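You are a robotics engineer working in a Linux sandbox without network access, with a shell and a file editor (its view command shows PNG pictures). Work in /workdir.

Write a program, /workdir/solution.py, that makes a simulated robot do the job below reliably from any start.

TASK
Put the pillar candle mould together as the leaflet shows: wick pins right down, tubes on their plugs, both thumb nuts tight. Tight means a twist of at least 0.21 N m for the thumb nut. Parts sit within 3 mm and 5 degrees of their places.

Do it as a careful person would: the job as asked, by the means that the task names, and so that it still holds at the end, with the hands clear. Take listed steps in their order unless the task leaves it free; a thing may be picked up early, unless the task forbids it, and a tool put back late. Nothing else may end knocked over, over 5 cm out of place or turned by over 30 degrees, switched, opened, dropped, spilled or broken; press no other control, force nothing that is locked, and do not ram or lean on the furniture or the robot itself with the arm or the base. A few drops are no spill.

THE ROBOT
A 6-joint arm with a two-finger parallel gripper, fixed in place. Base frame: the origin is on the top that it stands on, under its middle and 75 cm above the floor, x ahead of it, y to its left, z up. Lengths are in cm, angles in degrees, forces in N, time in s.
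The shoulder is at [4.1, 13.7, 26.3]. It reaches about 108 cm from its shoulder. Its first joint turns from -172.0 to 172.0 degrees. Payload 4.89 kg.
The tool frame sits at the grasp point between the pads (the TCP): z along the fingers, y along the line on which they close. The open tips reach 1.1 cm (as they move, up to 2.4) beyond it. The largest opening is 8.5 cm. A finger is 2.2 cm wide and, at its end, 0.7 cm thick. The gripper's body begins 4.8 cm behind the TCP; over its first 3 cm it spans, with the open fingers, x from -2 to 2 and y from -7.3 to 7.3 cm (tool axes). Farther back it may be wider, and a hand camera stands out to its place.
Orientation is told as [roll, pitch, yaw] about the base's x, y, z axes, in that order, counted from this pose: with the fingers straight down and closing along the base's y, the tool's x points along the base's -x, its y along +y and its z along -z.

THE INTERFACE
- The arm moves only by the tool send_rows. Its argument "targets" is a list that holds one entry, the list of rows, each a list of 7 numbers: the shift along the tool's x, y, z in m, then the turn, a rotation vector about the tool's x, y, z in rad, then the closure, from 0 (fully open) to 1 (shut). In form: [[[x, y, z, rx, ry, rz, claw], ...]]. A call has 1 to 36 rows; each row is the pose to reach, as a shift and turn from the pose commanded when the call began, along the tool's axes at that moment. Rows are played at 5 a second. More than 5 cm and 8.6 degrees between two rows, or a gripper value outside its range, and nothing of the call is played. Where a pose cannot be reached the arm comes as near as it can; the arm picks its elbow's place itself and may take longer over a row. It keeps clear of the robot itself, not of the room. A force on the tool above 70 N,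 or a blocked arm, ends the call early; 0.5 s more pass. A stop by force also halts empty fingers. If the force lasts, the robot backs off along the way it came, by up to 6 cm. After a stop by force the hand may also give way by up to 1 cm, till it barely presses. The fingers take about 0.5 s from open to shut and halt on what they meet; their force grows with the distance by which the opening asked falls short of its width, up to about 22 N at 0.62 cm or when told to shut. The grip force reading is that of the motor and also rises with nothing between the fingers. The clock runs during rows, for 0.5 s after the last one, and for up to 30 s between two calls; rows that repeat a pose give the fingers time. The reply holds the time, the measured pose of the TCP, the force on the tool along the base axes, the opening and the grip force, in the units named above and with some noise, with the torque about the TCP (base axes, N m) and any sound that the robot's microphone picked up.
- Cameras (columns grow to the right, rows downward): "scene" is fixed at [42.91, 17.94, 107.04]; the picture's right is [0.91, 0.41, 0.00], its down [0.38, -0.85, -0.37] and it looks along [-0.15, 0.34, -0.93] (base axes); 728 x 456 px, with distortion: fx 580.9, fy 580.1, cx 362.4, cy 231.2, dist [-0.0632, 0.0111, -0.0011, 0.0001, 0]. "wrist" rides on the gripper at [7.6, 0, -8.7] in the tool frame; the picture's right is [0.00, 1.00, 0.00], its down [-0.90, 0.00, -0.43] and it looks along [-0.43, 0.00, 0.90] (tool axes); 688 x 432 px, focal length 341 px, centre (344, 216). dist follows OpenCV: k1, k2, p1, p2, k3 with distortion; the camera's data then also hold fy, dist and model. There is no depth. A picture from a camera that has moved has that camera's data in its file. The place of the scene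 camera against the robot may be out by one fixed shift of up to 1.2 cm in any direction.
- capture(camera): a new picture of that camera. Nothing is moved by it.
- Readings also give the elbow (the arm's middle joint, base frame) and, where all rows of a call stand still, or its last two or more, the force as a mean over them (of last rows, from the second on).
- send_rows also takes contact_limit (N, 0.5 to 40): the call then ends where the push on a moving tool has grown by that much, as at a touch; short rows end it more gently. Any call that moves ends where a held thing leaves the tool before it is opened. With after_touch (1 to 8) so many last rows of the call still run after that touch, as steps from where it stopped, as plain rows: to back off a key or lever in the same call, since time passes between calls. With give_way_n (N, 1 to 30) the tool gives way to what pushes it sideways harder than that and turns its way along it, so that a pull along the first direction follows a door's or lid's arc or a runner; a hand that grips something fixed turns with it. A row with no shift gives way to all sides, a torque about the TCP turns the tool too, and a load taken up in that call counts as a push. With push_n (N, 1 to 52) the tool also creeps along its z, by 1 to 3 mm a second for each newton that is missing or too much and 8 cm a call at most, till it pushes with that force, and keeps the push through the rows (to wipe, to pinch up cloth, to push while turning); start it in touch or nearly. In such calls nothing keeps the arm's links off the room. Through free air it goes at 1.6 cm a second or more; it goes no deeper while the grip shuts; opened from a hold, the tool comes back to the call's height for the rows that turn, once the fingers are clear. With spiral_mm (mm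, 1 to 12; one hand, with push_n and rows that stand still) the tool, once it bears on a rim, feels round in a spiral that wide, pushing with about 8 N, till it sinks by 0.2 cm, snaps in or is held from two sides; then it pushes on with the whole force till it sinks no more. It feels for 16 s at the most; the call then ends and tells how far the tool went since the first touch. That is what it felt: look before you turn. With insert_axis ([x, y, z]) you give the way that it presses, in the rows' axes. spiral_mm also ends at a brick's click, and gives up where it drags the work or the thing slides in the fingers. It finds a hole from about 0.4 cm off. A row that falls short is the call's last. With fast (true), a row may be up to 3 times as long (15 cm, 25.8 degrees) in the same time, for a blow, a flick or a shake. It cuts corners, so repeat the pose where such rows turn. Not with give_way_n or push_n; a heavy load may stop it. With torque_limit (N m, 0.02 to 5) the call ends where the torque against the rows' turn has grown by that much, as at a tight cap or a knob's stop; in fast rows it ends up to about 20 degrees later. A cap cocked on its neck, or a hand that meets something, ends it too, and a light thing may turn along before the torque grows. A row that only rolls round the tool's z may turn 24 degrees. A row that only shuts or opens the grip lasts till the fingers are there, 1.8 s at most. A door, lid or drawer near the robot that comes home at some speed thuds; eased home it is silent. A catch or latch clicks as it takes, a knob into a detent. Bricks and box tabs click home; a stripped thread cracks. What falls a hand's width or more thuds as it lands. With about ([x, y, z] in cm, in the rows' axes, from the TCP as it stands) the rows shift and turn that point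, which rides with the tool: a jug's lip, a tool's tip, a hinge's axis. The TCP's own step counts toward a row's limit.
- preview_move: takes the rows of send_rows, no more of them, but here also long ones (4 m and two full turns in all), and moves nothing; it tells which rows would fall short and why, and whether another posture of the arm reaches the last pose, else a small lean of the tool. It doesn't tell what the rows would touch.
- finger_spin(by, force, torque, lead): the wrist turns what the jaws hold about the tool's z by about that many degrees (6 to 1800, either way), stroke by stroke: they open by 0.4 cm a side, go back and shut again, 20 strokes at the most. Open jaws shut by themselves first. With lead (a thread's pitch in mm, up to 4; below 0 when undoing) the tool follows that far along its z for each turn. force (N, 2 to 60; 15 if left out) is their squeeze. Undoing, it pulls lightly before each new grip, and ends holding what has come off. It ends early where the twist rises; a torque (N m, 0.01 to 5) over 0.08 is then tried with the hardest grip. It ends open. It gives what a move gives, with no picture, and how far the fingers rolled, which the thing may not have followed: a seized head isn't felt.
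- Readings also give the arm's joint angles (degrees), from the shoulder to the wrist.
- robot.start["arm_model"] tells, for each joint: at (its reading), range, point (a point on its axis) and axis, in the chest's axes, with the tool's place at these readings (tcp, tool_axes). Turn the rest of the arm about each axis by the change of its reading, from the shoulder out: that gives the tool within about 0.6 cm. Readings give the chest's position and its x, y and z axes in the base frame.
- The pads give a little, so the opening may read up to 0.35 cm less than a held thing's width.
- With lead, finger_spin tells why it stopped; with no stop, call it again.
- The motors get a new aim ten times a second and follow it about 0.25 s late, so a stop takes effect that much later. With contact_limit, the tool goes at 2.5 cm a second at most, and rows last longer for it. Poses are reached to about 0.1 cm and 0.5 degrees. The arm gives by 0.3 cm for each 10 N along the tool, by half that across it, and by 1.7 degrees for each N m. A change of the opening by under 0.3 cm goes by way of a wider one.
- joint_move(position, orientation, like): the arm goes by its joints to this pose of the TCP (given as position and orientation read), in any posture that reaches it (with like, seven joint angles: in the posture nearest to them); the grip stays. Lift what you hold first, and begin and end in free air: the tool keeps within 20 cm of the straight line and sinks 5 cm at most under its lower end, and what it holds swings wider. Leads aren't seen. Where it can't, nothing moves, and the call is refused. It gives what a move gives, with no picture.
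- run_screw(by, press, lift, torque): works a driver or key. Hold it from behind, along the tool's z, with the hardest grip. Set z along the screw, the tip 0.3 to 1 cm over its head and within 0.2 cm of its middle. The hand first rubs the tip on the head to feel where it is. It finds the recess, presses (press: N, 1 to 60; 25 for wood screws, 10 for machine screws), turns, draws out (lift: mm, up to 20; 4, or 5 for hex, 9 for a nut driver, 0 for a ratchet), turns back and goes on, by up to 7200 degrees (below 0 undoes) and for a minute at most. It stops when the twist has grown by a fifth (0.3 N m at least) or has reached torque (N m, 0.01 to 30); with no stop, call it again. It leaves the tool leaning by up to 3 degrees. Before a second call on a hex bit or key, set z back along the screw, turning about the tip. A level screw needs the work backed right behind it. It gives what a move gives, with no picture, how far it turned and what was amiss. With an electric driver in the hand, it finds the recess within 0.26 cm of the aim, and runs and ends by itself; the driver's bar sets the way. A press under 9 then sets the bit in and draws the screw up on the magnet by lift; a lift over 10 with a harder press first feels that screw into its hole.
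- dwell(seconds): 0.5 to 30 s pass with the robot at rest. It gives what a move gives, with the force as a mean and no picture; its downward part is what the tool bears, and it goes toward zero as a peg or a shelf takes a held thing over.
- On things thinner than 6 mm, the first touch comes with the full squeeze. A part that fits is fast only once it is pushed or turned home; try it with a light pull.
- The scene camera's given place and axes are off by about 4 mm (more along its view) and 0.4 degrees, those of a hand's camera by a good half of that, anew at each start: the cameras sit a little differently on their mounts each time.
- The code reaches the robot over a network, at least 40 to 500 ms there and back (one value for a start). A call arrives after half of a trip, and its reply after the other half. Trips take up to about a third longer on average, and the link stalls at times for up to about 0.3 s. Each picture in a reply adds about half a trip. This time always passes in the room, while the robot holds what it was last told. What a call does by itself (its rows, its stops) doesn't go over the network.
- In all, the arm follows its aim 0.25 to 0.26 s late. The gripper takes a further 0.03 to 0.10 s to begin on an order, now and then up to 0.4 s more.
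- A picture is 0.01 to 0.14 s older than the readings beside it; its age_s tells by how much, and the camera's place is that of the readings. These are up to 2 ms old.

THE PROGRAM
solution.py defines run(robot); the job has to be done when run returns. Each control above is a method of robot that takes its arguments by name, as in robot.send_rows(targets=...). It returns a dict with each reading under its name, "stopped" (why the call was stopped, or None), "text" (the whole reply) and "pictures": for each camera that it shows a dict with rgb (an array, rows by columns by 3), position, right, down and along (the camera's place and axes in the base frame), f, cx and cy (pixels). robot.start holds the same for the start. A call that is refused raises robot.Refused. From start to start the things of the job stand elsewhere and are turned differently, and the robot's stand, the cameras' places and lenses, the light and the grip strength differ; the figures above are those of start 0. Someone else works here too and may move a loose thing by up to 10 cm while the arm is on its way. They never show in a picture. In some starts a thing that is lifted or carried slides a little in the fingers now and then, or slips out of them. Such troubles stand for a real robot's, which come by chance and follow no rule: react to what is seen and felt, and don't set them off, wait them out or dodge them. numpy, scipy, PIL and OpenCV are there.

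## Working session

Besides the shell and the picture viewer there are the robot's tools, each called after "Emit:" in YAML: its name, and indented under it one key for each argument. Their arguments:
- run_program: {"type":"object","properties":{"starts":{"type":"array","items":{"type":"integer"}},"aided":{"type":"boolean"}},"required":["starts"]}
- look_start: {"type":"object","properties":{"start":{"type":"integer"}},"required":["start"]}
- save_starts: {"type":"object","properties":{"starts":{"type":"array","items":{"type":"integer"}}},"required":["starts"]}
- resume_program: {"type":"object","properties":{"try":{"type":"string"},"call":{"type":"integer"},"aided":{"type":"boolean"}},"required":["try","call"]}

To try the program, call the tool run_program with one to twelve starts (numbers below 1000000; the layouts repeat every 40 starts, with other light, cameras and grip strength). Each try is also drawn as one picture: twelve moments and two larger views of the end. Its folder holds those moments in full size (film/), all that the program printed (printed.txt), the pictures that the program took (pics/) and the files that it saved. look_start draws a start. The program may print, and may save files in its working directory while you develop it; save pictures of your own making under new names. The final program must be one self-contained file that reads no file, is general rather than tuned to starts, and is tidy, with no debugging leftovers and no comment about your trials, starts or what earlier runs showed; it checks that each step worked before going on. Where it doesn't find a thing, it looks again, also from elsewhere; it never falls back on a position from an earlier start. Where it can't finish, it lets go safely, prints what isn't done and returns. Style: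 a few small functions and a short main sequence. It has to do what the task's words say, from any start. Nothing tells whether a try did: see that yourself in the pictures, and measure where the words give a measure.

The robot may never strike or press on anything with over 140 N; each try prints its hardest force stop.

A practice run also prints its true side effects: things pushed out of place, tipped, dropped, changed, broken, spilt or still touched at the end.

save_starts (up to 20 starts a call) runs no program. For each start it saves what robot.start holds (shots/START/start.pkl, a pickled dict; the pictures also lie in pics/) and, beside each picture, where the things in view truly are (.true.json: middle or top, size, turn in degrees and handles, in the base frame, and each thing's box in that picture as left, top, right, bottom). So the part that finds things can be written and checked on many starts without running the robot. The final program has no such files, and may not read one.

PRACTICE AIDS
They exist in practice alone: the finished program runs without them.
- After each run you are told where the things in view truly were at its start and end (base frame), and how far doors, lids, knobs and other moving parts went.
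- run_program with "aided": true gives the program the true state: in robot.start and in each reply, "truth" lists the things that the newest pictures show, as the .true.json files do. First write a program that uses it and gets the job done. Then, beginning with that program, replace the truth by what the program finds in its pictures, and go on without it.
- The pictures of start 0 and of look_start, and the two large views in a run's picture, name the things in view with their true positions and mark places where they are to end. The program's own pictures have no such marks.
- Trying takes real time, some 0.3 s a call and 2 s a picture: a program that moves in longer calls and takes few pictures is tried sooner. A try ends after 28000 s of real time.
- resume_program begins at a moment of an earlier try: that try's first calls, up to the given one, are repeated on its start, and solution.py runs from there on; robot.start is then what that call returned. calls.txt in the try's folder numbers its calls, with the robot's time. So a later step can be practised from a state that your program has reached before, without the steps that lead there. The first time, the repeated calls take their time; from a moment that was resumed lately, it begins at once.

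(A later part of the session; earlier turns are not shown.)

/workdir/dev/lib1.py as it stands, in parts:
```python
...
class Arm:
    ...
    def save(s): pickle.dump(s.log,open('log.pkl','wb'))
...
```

Emit:
run_program:
  starts: [121,122,123,124,125,126,127,128,129,130,131,132]

```text
start 121: the program ran to its end; ended at 947 s after 346 calls; force stops 0; side effects: none; picture: runs/050_start121/film.png
truly, at the start (base frame, cm): red sealing pad middle [3.1, 36.3, 1.9], turned 157.0 degrees; blue pouring plate middle [-0.6, 27.5, 1.9], turned 157.0 degrees; wick pin middle [52.3, 65.5, 6.1], turned 32.0 degrees; mould tube middle [37.6, 48.7, 3.8], turned -101.0 degrees; wick pin middle [49.7, 69.8, 6.1], turned 32.0 degrees; mould tube middle [39.4, 63.7, 3.8], turned 22.0 degrees; wick pin middle [47.0, 74.0, 6.1], turned 32.0 degrees; mould tube middle [32.5, 75.8, 3.8], turned -41.0 degrees; thumb nut middle [14.5, 62.6, 0.9], turned 125.0 degrees; thumb nut middle [27.8, 70.4, 0.9], turned -121.0 degrees; mould base middle [19.0, 51.2, 6.2], turned 45.0 degrees; plate rest middle [1.2, 31.9, 0.6], turned 67.0 degrees; leaflet middle [-3.5, 68.4, 13.3], turned 41.0 degrees
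truly, at the end (base frame, cm): red sealing pad middle [18.9, 51.0, 2.9], turned -135.0 degrees; blue pouring plate middle [18.9, 51.1, 10.9], turned -135.0 degrees; wick pin middle [23.5, 55.6, 6.1], turned 45.0 degrees; mould tube middle [14.5, 46.6, 6.6], turned -101.0 degrees; wick pin middle [14.8, 46.7, 6.1], turned 119.0 degrees; mould tube middle [18.9, 51.0, 6.5], turned 37.0 degrees; wick pin middle [19.1, 51.0, 6.1], turned 30.0 degrees; mould tube middle [23.3, 55.4, 6.5], turned -27.0 degrees; thumb nut middle [11.7, 43.8, 11.6], turned 128.0 degrees; thumb nut middle [26.2, 58.2, 11.6], turned 169.0 degrees; mould base middle [18.9, 51.0, 6.2], turned 45.0 degrees; leaflet middle [-3.5, 68.4, 13.3], turned 41.0 degrees; plate rest middle [1.3, 32.0, 0.6], turned 67.0 degrees
The mould is together and both thumb nuts are tight.

start 122: the program ran to its end; ended at 933 s after 342 calls; force stops 0; side effects: none; picture: runs/050_start122/film.png
truly, at the start (base frame, cm): red sealing pad middle [40.0, -27.1, 1.4], turned 107.0 degrees; blue pouring plate middle [32.4, -3.2, 1.7], turned -11.0 degrees; wick pin middle [34.6, -73.1, 6.1], turned -106.0 degrees; mould tube middle [20.1, -57.4, 3.8], turned -57.0 degrees; wick pin middle [39.4, -74.5, 6.1], turned -106.0 degrees; mould tube middle [21.0, -65.1, 3.8], turned -34.0 degrees; wick pin middle [44.2, -75.9, 6.1], turned -106.0 degrees; mould tube middle [31.1, -58.3, 3.8], turned -25.0 degrees; thumb nut middle [40.5, -48.1, 0.9], turned 150.0 degrees; thumb nut middle [39.7, -63.0, 0.9], turned 79.0 degrees; mould base middle [27.8, -39.6, 6.2], turned -90.0 degrees; plate rest middle [29.2, -14.0, 0.6], turned -78.0 degrees; leaflet middle [58.2, -39.6, 13.3], turned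 -90.0 degrees
truly, at the end (base frame, cm): red sealing pad middle [27.8, -39.4, 2.9], turned 90.0 degrees; blue pouring plate middle [27.9, -39.5, 10.9], turned 89.0 degrees; wick pin middle [27.6, -33.2, 6.1], turned -31.0 degrees; mould tube middle [27.8, -39.5, 6.5], turned -58.0 degrees; wick pin middle [27.6, -39.3, 6.1], turned -105.0 degrees; mould tube middle [27.8, -45.6, 6.5], turned -19.0 degrees; wick pin middle [27.8, -45.4, 6.1], turned -121.0 degrees; mould tube middle [27.9, -33.3, 6.6], turned -26.0 degrees; thumb nut middle [27.9, -29.3, 11.7], turned 152.0 degrees; thumb nut middle [27.8, -49.7, 11.6], turned 6.0 degrees; mould base middle [27.8, -39.5, 6.2], turned -90.0 degrees; plate rest middle [29.2, -14.0, 0.6], turned -78.0 degrees; leaflet middle [58.2, -39.6, 13.3], turned -90.0 degrees
The mould is together and both thumb nuts are tight.

start 123: the program ran to its end; ended at 1010 s after 322 calls; force stops 0; side effects: none; picture: runs/050_start123/film.png
truly, at the start (base frame, cm): red sealing pad middle [39.8, -31.9, 1.5], turned 95.0 degrees; blue pouring plate middle [25.3, -4.2, 0.7], turned -72.0 degrees; wick pin middle [21.2, -76.8, 6.1], turned -89.0 degrees; mould tube middle [24.5, -65.8, 3.8], turned -26.0 degrees; wick pin middle [26.2, -76.7, 6.1], turned -89.0 degrees; mould tube middle [32.3, -62.1, 3.8], turned -61.0 degrees; wick pin middle [31.2, -76.6, 6.1], turned -89.0 degrees; mould tube middle [43.4, -74.2, 3.8], turned 173.0 degrees; thumb nut middle [40.7, -51.4, 0.9], turned 52.0 degrees; thumb nut middle [40.8, -62.4, 0.9], turned 91.0 degrees
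truly, at the end (base frame, cm): red sealing pad middle [27.7, -44.4, 2.9], turned -89.0 degrees; blue pouring plate middle [27.8, -44.4, 10.9], turned -89.0 degrees; wick pin middle [27.8, -50.8, 6.1], turned -90.0 degrees; mould tube middle [27.7, -44.4, 6.5], turned -12.0 degrees; wick pin middle [27.7, -38.4, 6.1], turned -30.0 degrees; mould tube middle [27.6, -38.2, 6.5], turned -59.0 degrees; wick pin middle [27.7, -44.1, 6.1], turned -89.0 degrees; mould tube middle [27.8, -50.6, 6.5], turned -171.0 degrees; thumb nut middle [27.6, -34.2, 11.6], turned 28.0 degrees; thumb nut middle [27.8, -54.6, 11.6], turned 38.0 degrees; mould base middle [27.7, -44.4, 6.2], turned -89.0 degrees; plate rest middle [31.4, -18.7, 0.6], turned -85.0 degrees; leaflet middle [55.5, -48.6, 13.3], turned -90.0 degrees
The mould is together and both thumb nuts are tight.

start 124: the program ran to its end; ended at 887 s after 324 calls; force stops 0; side effects: none; picture: runs/050_start124/film.png
truly, at the start (base frame, cm): red sealing pad middle [19.0, -25.3, 1.9], turned -7.0 degrees; blue pouring plate middle [29.0, -6.9, 0.7], turned -39.0 degrees; mould tube middle [7.8, -50.9, 3.8], turned -15.0 degrees; mould tube middle [27.9, -62.7, 3.8], turned 154.0 degrees; wick pin middle [20.0, -75.3, 6.1], turned -75.0 degrees; mould tube middle [32.4, -74.2, 3.8], turned -31.0 degrees; thumb nut middle [32.8, -41.8, 0.9], turned -86.0 degrees; thumb nut middle [35.5, -49.6, 0.9], turned -131.0 degrees; leaflet middle [53.0, -44.4, 13.3], turned -90.0 degrees; mould base middle [22.8, -44.6, 6.2], turned -90.0 degrees; plate rest middle [19.5, -20.6, 0.6], turned -97.0 degrees
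truly, at the end (base frame, cm): red sealing pad middle [22.7, -44.2, 2.9], turned -90.0 degrees; blue pouring plate middle [22.7, -44.3, 10.9], turned -90.0 degrees; wick pin middle [22.8, -50.3, 6.1], turned -75.0 degrees; mould tube middle [22.6, -38.0, 6.6], turned -14.0 degrees; wick pin middle [22.5, -44.4, 6.1], turned -75.0 degrees; mould tube middle [22.7, -44.3, 6.5], turned 125.0 degrees; wick pin middle [22.7, -38.1, 6.1], turned -150.0 degrees; mould tube middle [22.7, -50.4, 6.5], turned -46.0 degrees; thumb nut middle [22.7, -34.1, 11.6], turned -95.0 degrees; thumb nut middle [22.7, -54.5, 11.6], turned 165.0 degrees; mould base middle [22.7, -44.3, 6.2], turned -90.0 degrees; plate rest middle [19.5, -20.8, 0.6], turned -97.0 degrees; leaflet middle [53.0, -44.4, 13.3], turned -90.0 degrees
The mould is together and both thumb nuts are tight.

start 125: the program ran to its end; ended at 986 s after 340 calls; force stops 0; side effects: none; picture: runs/050_start125/film.png
truly, at the start (base frame, cm): red sealing pad middle [24.6, -27.7, 1.9], turned 8.0 degrees; blue pouring plate middle [29.0, -10.4, 1.4], turned 73.0 degrees; wick pin middle [27.0, -86.5, 6.1], turned -79.0 degrees; mould tube middle [12.1, -68.3, 3.8], turned 108.0 degrees; wick pin middle [31.9, -85.5, 6.1], turned -79.0 degrees; mould tube middle [20.0, -72.0, 3.8], turned 3.0 degrees; wick pin middle [36.8, -84.5, 6.1], turned -79.0 degrees; mould tube middle [31.1, -67.6, 3.8], turned 98.0 degrees; thumb nut middle [33.7, -43.3, 0.9], turned -158.0 degrees; thumb nut middle [38.3, -64.3, 0.9], turned 127.0 degrees
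truly, at the end (base frame, cm): red sealing pad middle [22.7, -49.5, 2.9], turned -90.0 degrees; blue pouring plate middle [22.8, -49.5, 10.9], turned 90.0 degrees; wick pin middle [22.7, -49.8, 6.1], turned -75.0 degrees; mould tube middle [22.7, -49.5, 6.5], turned 137.0 degrees; wick pin middle [22.8, -43.6, 6.1], turned -142.0 degrees; mould tube middle [22.7, -55.8, 6.5], turned 18.0 degrees; wick pin middle [22.7, -55.7, 6.1], turned -74.0 degrees; mould tube middle [22.7, -43.3, 6.5], turned 99.0 degrees; thumb nut middle [22.7, -39.3, 11.6], turned 165.0 degrees; thumb nut middle [22.8, -59.7, 11.6], turned 70.0 degrees; mould base middle [22.7, -49.5, 6.2], turned -90.0 degrees; plate rest middle [23.9, -23.1, 0.6], turned -82.0 degrees; leaflet middle [53.2, -49.6, 13.3], turned -90.0 degrees
The mould is together and both thumb nuts are tight.

start 126: the program ran to its end; ended at 1040 s after 396 calls; force stops 0; side effects: none; picture: runs/050_start126/film.png
truly, at the start (base frame, cm): red sealing pad middle [28.1, -28.8, 1.9], turned 1.0 degrees; blue pouring plate middle [39.7, -13.7, 1.5], turned 177.0 degrees; wick pin middle [28.6, -87.5, 6.1], turned -75.0 degrees; mould tube middle [21.1, -71.5, 3.8], turned -124.0 degrees; wick pin middle [33.5, -86.2, 6.1], turned -75.0 degrees; mould tube middle [29.5, -68.5, 3.8], turned 36.0 degrees; wick pin middle [38.3, -84.9, 6.1], turned -75.0 degrees; mould tube middle [36.3, -76.9, 3.8], turned 10.0 degrees; thumb nut middle [41.2, -40.5, 0.9], turned -21.0 degrees; thumb nut middle [40.1, -62.7, 0.9], turned -7.0 degrees; leaflet middle [56.2, -49.8, 13.3], turned -91.0 degrees; mould base middle [27.8, -49.6, 6.2], turned -90.0 degrees; plate rest middle [28.0, -24.0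, 0.6], turned -89.0 degrees
truly, at the end (base frame, cm): red sealing pad middle [27.8, -49.5, 2.9], turned -90.0 degrees; blue pouring plate middle [27.8, -49.4, 10.9], turned -90.0 degrees; wick pin middle [27.7, -55.9, 6.1], turned -46.0 degrees; mould tube middle [27.8, -49.4, 6.5], turned -108.0 degrees; wick pin middle [27.5, -49.6, 6.1], turned -75.0 degrees; mould tube middle [27.9, -43.3, 6.5], turned 36.0 degrees; wick pin middle [27.7, -43.5, 6.1], turned -1.0 degrees; mould tube middle [27.8, -55.7, 6.5], turned 25.0 degrees; thumb nut middle [27.8, -39.3, 11.6], turned -55.0 degrees; thumb nut middle [27.7, -59.7, 11.6], turned -61.0 degrees; mould base middle [27.7, -49.5, 6.2], turned -90.0 degrees; plate rest middle [28.0, -24.1, 0.6], turned -89.0 degrees; leaflet middle [56.2, -49.8, 13.3], turned -91.0 degrees
Trying again: the pin slid in the fingers.
Trying again: the tube slid in the fingers.
The mould is together and both thumb nuts are tight.

start 127: the program ran to its end; ended at 1063 s after 362 calls; force stops 0; side effects: none; picture: runs/050_start127/film.png
truly, at the start (base frame, cm): red sealing pad middle [22.0, -25.0, 1.9], turned -6.0 degrees; blue pouring plate middle [22.9, -15.5, 1.9], turned -6.0 degrees; wick pin middle [16.4, -85.4, 6.1], turned -84.0 degrees; mould tube middle [4.2, -59.4, 3.8], turned -168.0 degrees; wick pin middle [21.4, -84.9, 6.1], turned -84.0 degrees; mould tube middle [28.0, -74.6, 3.8], turned -9.0 degrees; wick pin middle [26.3, -84.3, 6.1], turned -84.0 degrees; mould tube middle [36.3, -76.3, 3.8], turned 52.0 degrees; thumb nut middle [37.2, -52.3, 0.9], turned 73.0 degrees; thumb nut middle [34.0, -66.4, 0.9], turned 162.0 degrees; leaflet middle [53.2, -49.6, 13.3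], turned -90.0 degrees; mould base middle [22.8, -49.6, 6.2], turned -90.0 degrees; plate rest middle [22.5, -20.2, 0.6], turned -96.0 degrees
truly, at the end (base frame, cm): red sealing pad middle [22.8, -49.4, 2.9], turned -90.0 degrees; blue pouring plate middle [22.8, -49.5, 10.9], turned -90.0 degrees; wick pin middle [22.8, -55.9, 6.1], turned -90.0 degrees; mould tube middle [22.8, -43.2, 6.5], turned 177.0 degrees; wick pin middle [22.7, -49.4, 6.1], turned -90.0 degrees; mould tube middle [22.8, -49.4, 6.5], turned -23.0 degrees; wick pin middle [22.8, -43.5, 6.1], turned -30.0 degrees; mould tube middle [22.8, -55.6, 6.5], turned 40.0 degrees; thumb nut middle [22.8, -39.2, 11.6], turned 38.0 degrees; thumb nut middle [22.7, -59.6, 11.6], turned 108.0 degrees; mould base middle [22.8, -49.4, 6.2], turned -90.0 degrees; leaflet middle [53.2, -49.6, 13.3], turned -90.0 degrees; plate rest middle [22.4, -20.4, 0.6], turned -96.0 degrees
Trying again: the tube is not in the fingers.
The mould is together and both thumb nuts are tight.

start 128: the program ran to its end; ended at 937 s after 341 calls; force stops 0; side effects: none; picture: runs/050_start128/film.png
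truly, at the start (base frame, cm): red sealing pad middle [6.3, 36.1, 1.9], turned 129.0 degrees; blue pouring plate middle [-15.0, 32.0, 0.7], turned -16.0 degrees; wick pin middle [42.6, 80.4, 6.1], turned 61.0 degrees; mould tube middle [41.0, 61.7, 3.8], turned 146.0 degrees; wick pin middle [38.2, 82.8, 6.1], turned 61.0 degrees; mould tube middle [27.7, 67.2, 3.8], turned 44.0 degrees; wick pin middle [33.8, 85.2, 6.1], turned 61.0 degrees; mould tube middle [37.5, 68.8, 3.8], turned -86.0 degrees; thumb nut middle [14.1, 58.6, 0.9], turned 38.0 degrees; thumb nut middle [17.7, 64.6, 0.9], turned -138.0 degrees
truly, at the end (base frame, cm): red sealing pad middle [19.0, 51.1, 2.9], turned 45.0 degrees; blue pouring plate middle [18.9, 51.1, 10.9], turned 45.0 degrees; wick pin middle [23.4, 55.6, 6.1], turned 60.0 degrees; mould tube middle [14.6, 46.7, 6.5], turned -169.0 degrees; wick pin middle [14.6, 46.8, 6.1], turned 105.0 degrees; mould tube middle [23.3, 55.4, 6.5], turned 65.0 degrees; wick pin middle [18.9, 51.3, 6.1], turned 60.0 degrees; mould tube middle [19.0, 51.0, 6.5], turned -71.0 degrees; thumb nut middle [11.7, 43.8, 11.6], turned 6.0 degrees; thumb nut middle [26.1, 58.3, 11.6], turned 167.0 degrees; mould base middle [18.9, 51.0, 6.2], turned 45.0 degrees; plate rest middle [2.8, 33.3, 0.6], turned 39.0 degrees; leaflet middle [1.0, 73.7, 13.3], turned 50.0 degrees
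Trying again: the tube is not in the fingers.
The mould is together and both thumb nuts are tight.

start 129: the program ran to its end; ended at 968 s after 371 calls; force stops 0; side effects: none; picture: runs/050_start129/film.png
truly, at the start (base frame, cm): red sealing pad middle [35.3, -31.6, 1.5], turned -72.0 degrees; blue pouring plate middle [34.4, -9.7, 1.4], turned 13.0 degrees; wick pin middle [8.5, -75.7, 6.1], turned -125.0 degrees; mould tube middle [9.8, -66.3, 3.8], turned -125.0 degrees; wick pin middle [12.6, -78.6, 6.1], turned -125.0 degrees; mould tube middle [22.8, -65.3, 3.8], turned -29.0 degrees; wick pin middle [16.6, -81.5, 6.1], turned -125.0 degrees; mould tube middle [35.1, -71.4, 3.8], turned -158.0 degrees; thumb nut middle [35.3, -51.9, 0.9], turned 151.0 degrees; thumb nut middle [31.2, -57.5, 0.9], turned -110.0 degrees; leaflet middle [53.2, -44.6, 13.3], turned -90.0 degrees; mould base middle [22.8, -44.6, 6.2], turned -90.0 degrees; plate rest middle [26.0, -17.8, 0.6], turned -91.0 degrees
truly, at the end (base frame, cm): red sealing pad middle [22.8, -44.4, 2.9], turned -90.0 degrees; blue pouring plate middle [22.9, -44.4, 10.9], turned 90.0 degrees; wick pin middle [22.8, -37.9, 6.1], turned 180.0 degrees; mould tube middle [22.8, -44.4, 6.5], turned -110.0 degrees; wick pin middle [22.6, -44.3, 6.1], turned -121.0 degrees; mould tube middle [22.8, -38.1, 6.6], turned -29.0 degrees; wick pin middle [22.7, -50.5, 6.1], turned -120.0 degrees; mould tube middle [22.7, -50.5, 6.5], turned -143.0 degrees; thumb nut middle [22.9, -34.1, 11.6], turned 156.0 degrees; thumb nut middle [22.7, -54.5, 11.6], turned 179.0 degrees; mould base middle [22.8, -44.3, 6.2], turned -90.0 degrees; plate rest middle [26.0, -17.8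, 0.6], turned -91.0 degrees; leaflet middle [53.2, -44.6, 13.3], turned -90.0 degrees
The mould is together and both thumb nuts are tight.

start 130: the program ran to its end; ended at 933 s after 356 calls; force stops 0; side effects: none; picture: runs/050_start130/film.png
truly, at the start (base frame, cm): red sealing pad middle [20.2, -31.1, 1.6], turned 175.0 degrees; blue pouring plate middle [25.8, -10.4, 1.9], turned 25.0 degrees; wick pin middle [10.4, -79.6, 6.1], turned -98.0 degrees; mould tube middle [4.7, -71.4, 3.8], turned -5.0 degrees; wick pin middle [15.4, -80.3, 6.1], turned -98.0 degrees; mould tube middle [13.0, -63.4, 3.8], turned -89.0 degrees; wick pin middle [20.3, -81.0, 6.1], turned -98.0 degrees; mould tube middle [32.6, -68.3, 3.8], turned 11.0 degrees; thumb nut middle [37.4, -51.9, 0.9], turned 38.0 degrees; thumb nut middle [33.8, -58.6, 0.9], turned -170.0 degrees; leaflet middle [53.2, -49.6, 13.3], turned -90.0 degrees; mould base middle [22.8, -49.6, 6.2], turned -90.0 degrees; plate rest middle [20.7, -20.2, 0.6], turned -71.0 degrees
truly, at the end (base frame, cm): red sealing pad middle [22.8, -49.3, 2.9], turned 90.0 degrees; blue pouring plate middle [22.8, -49.3, 10.9], turned -90.0 degrees; wick pin middle [22.6, -55.5, 6.1], turned -105.0 degrees; mould tube middle [22.8, -55.5, 6.5], turned -20.0 degrees; wick pin middle [22.8, -49.1, 6.1], turned -105.0 degrees; mould tube middle [22.8, -43.1, 6.5], turned -88.0 degrees; wick pin middle [22.9, -43.0, 6.1], turned -150.0 degrees; mould tube middle [22.7, -49.3, 6.5], turned -13.0 degrees; thumb nut middle [22.8, -59.5, 11.6], turned -25.0 degrees; thumb nut middle [22.7, -39.1, 11.6], turned 159.0 degrees; mould base middle [22.8, -49.3, 6.2], turned -90.0 degrees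; leaflet middle [53.2, -49.6, 13.3], turned -90.0 degrees; plate rest middle [20.7, -20.2, 0.6], turned -71.0 degrees
Trying again: the arm did not get there (stopped in row 7: the held thing left the tool; the commanded pose is now the measured one).
The mould is together and both thumb nuts are tight.

start 131: the program ran to its end; ended at 885 s after 340 calls; force stops 0; side effects: none; picture: runs/050_start131/film.png
truly, at the start (base frame, cm): red sealing pad middle [25.5, -25.5, 1.9], turned 5.0 degrees; wick pin middle [20.1, -74.1, 6.1], turned -86.0 degrees; mould tube middle [11.9, -68.1, 3.8], turned -48.0 degrees; wick pin middle [25.1, -73.8, 6.1], turned -86.0 degrees; mould tube middle [19.2, -63.5, 3.8], turned 14.0 degrees; wick pin middle [30.1, -73.4, 6.1], turned -86.0 degrees; mould tube middle [28.3, -62.7, 3.8], turned 42.0 degrees; thumb nut middle [35.1, -44.4, 0.9], turned -159.0 degrees; thumb nut middle [36.2, -56.1, 0.9], turned -99.0 degrees; pin block middle [25.2, -73.7, 1.3], turned -86.0 degrees
truly, at the end (base frame, cm): red sealing pad middle [22.8, -44.4, 2.9], turned -91.0 degrees; blue pouring plate middle [22.9, -44.4, 10.9], turned -91.0 degrees; wick pin middle [22.6, -44.5, 6.1], turned -90.0 degrees; mould tube middle [22.8, -50.5, 6.5], turned -34.0 degrees; wick pin middle [22.9, -37.9, 6.1], turned -151.0 degrees; mould tube middle [22.8, -44.4, 6.5], turned 43.0 degrees; wick pin middle [22.6, -50.7, 6.1], turned -90.0 degrees; mould tube middle [22.9, -38.2, 6.6], turned 41.0 degrees; thumb nut middle [22.9, -34.1, 11.6], turned -160.0 degrees; thumb nut middle [22.7, -54.5, 11.6], turned -168.0 degrees; mould base middle [22.8, -44.3, 6.2], turned -90.0 degrees; plate rest middle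 [25.1, -21.0, 0.6], turned -86.0 degrees; leaflet middle [50.3, -37.8, 13.3], turned -92.0 degrees; pin block middle [25.1, -73.8, 1.3], turned -86.0 degrees
The mould is together and both thumb nuts are tight.

start 132: the program ran to its end; ended at 1006 s after 418 calls; force stops 0; side effects: none; picture: runs/050_start132/film.png
truly, at the start (base frame, cm): red sealing pad middle [5.7, 34.5, 1.9], turned 139.0 degrees; blue pouring plate middle [-13.0, 25.2, 0.7], turned -1.0 degrees; wick pin middle [39.0, 80.8, 6.1], turned 31.0 degrees; mould tube middle [47.1, 52.4, 3.8], turned -48.0 degrees; wick pin middle [36.4, 85.1, 6.1], turned 31.0 degrees; mould tube middle [34.9, 74.6, 3.8], turned 77.0 degrees; wick pin middle [33.9, 89.4, 6.1], turned 31.0 degrees; mould tube middle [35.4, 62.6, 3.8], turned 22.0 degrees; thumb nut middle [12.6, 58.2, 0.9], turned -152.0 degrees; thumb nut middle [18.3, 66.1, 0.9], turned -1.0 degrees; plate rest middle [2.6, 31.0, 0.6], turned 49.0 degrees; leaflet middle [-2.5, 72.3, 13.3], turned 44.0 degrees; mould base middle [19.0, 51.2, 6.2], turned 45.0 degrees
truly, at the end (base frame, cm): red sealing pad middle [18.9, 50.9, 2.9], turned -135.0 degrees; blue pouring plate middle [18.9, 51.0, 10.9], turned 45.0 degrees; wick pin middle [14.8, 46.6, 6.1], turned 105.0 degrees; mould tube middle [23.3, 55.4, 6.5], turned -14.0 degrees; wick pin middle [19.1, 50.8, 6.1], turned 31.0 degrees; mould tube middle [18.9, 50.9, 6.5], turned 90.0 degrees; wick pin middle [23.3, 55.3, 6.1], turned 30.0 degrees; mould tube middle [14.5, 46.5, 6.5], turned 22.0 degrees; thumb nut middle [11.7, 43.7, 11.6], turned 170.0 degrees; thumb nut middle [26.1, 58.2, 11.6], turned -63.0 degrees; mould base middle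 [18.9, 51.0, 6.2], turned 45.0 degrees; plate rest middle [2.8, 31.1, 0.6], turned 49.0 degrees; leaflet middle [-2.5, 72.3, 13.3], turned 44.0 degrees
Trying again: the arm did not get there (stopped in row 11: the held thing left the tool; the commanded pose is now the measured one).
Trying again: the arm did not get there (stopped in row 8: the held thing left the tool; the commanded pose is now the measured one).
The mould is together and both thumb nuts are tight.
```

```bash
cd /workdir && python dev/t30.py 050 >/dev/null; python - <<'EOF'
from PIL import Image
Image.open('/workdir/v_tips.png').resize((900,900),Image.LANCZOS).save('/workdir/v_tips050.png')
a=[Image.open(f'/workdir/runs/050_start{n}/film.png').crop((0,0,1280,600)) for n in (130,132)]
M=Image.new('RGB',(1280,1200)); M.paste(a[0],(0,0)); M.paste(a[1],(0,600)); M.save('/workdir/v_drops050.png')
EOF
grep -n -i -E "left the tool|thud|sound" runs/049_start157/calls.txt runs/050_start130/calls.txt runs/050_start132/calls.txt | cut -c1-200 | head; head -c 600 runs/050_start132/calls.txt
```

```text
1 4.6 s send_rows
2 4.6 s capture
3 5.7 s preview_move
4 11.0 s send_rows
5 11.1 s capture
6 11.2 s preview_move
7 14.8 s send_rows
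8 14.8 s capture
9 15.0 s preview_move
10 21.9 s send_rows
11 22.0 s capture
12 22.1 s preview_move
13 25.5 s send_rows
14 25.5 s capture
15 29.8 s preview_move
16 33.1 s send_rows
17 33.2 s capture
18 33.8 s preview_move
19 38.7 s send_rows
20 38.8 s capture
21 40.1 s preview_move
22 43.3 s send_rows
23 43.3 s capture
24 45.7 s preview_move
25 47.2 s send_rows
26 49.0 s send_rows
27 50.0 s send_rows
28 52.0 s send_rows
29 53.3 s send_rows
30 53.4 s capture
31 53.
```

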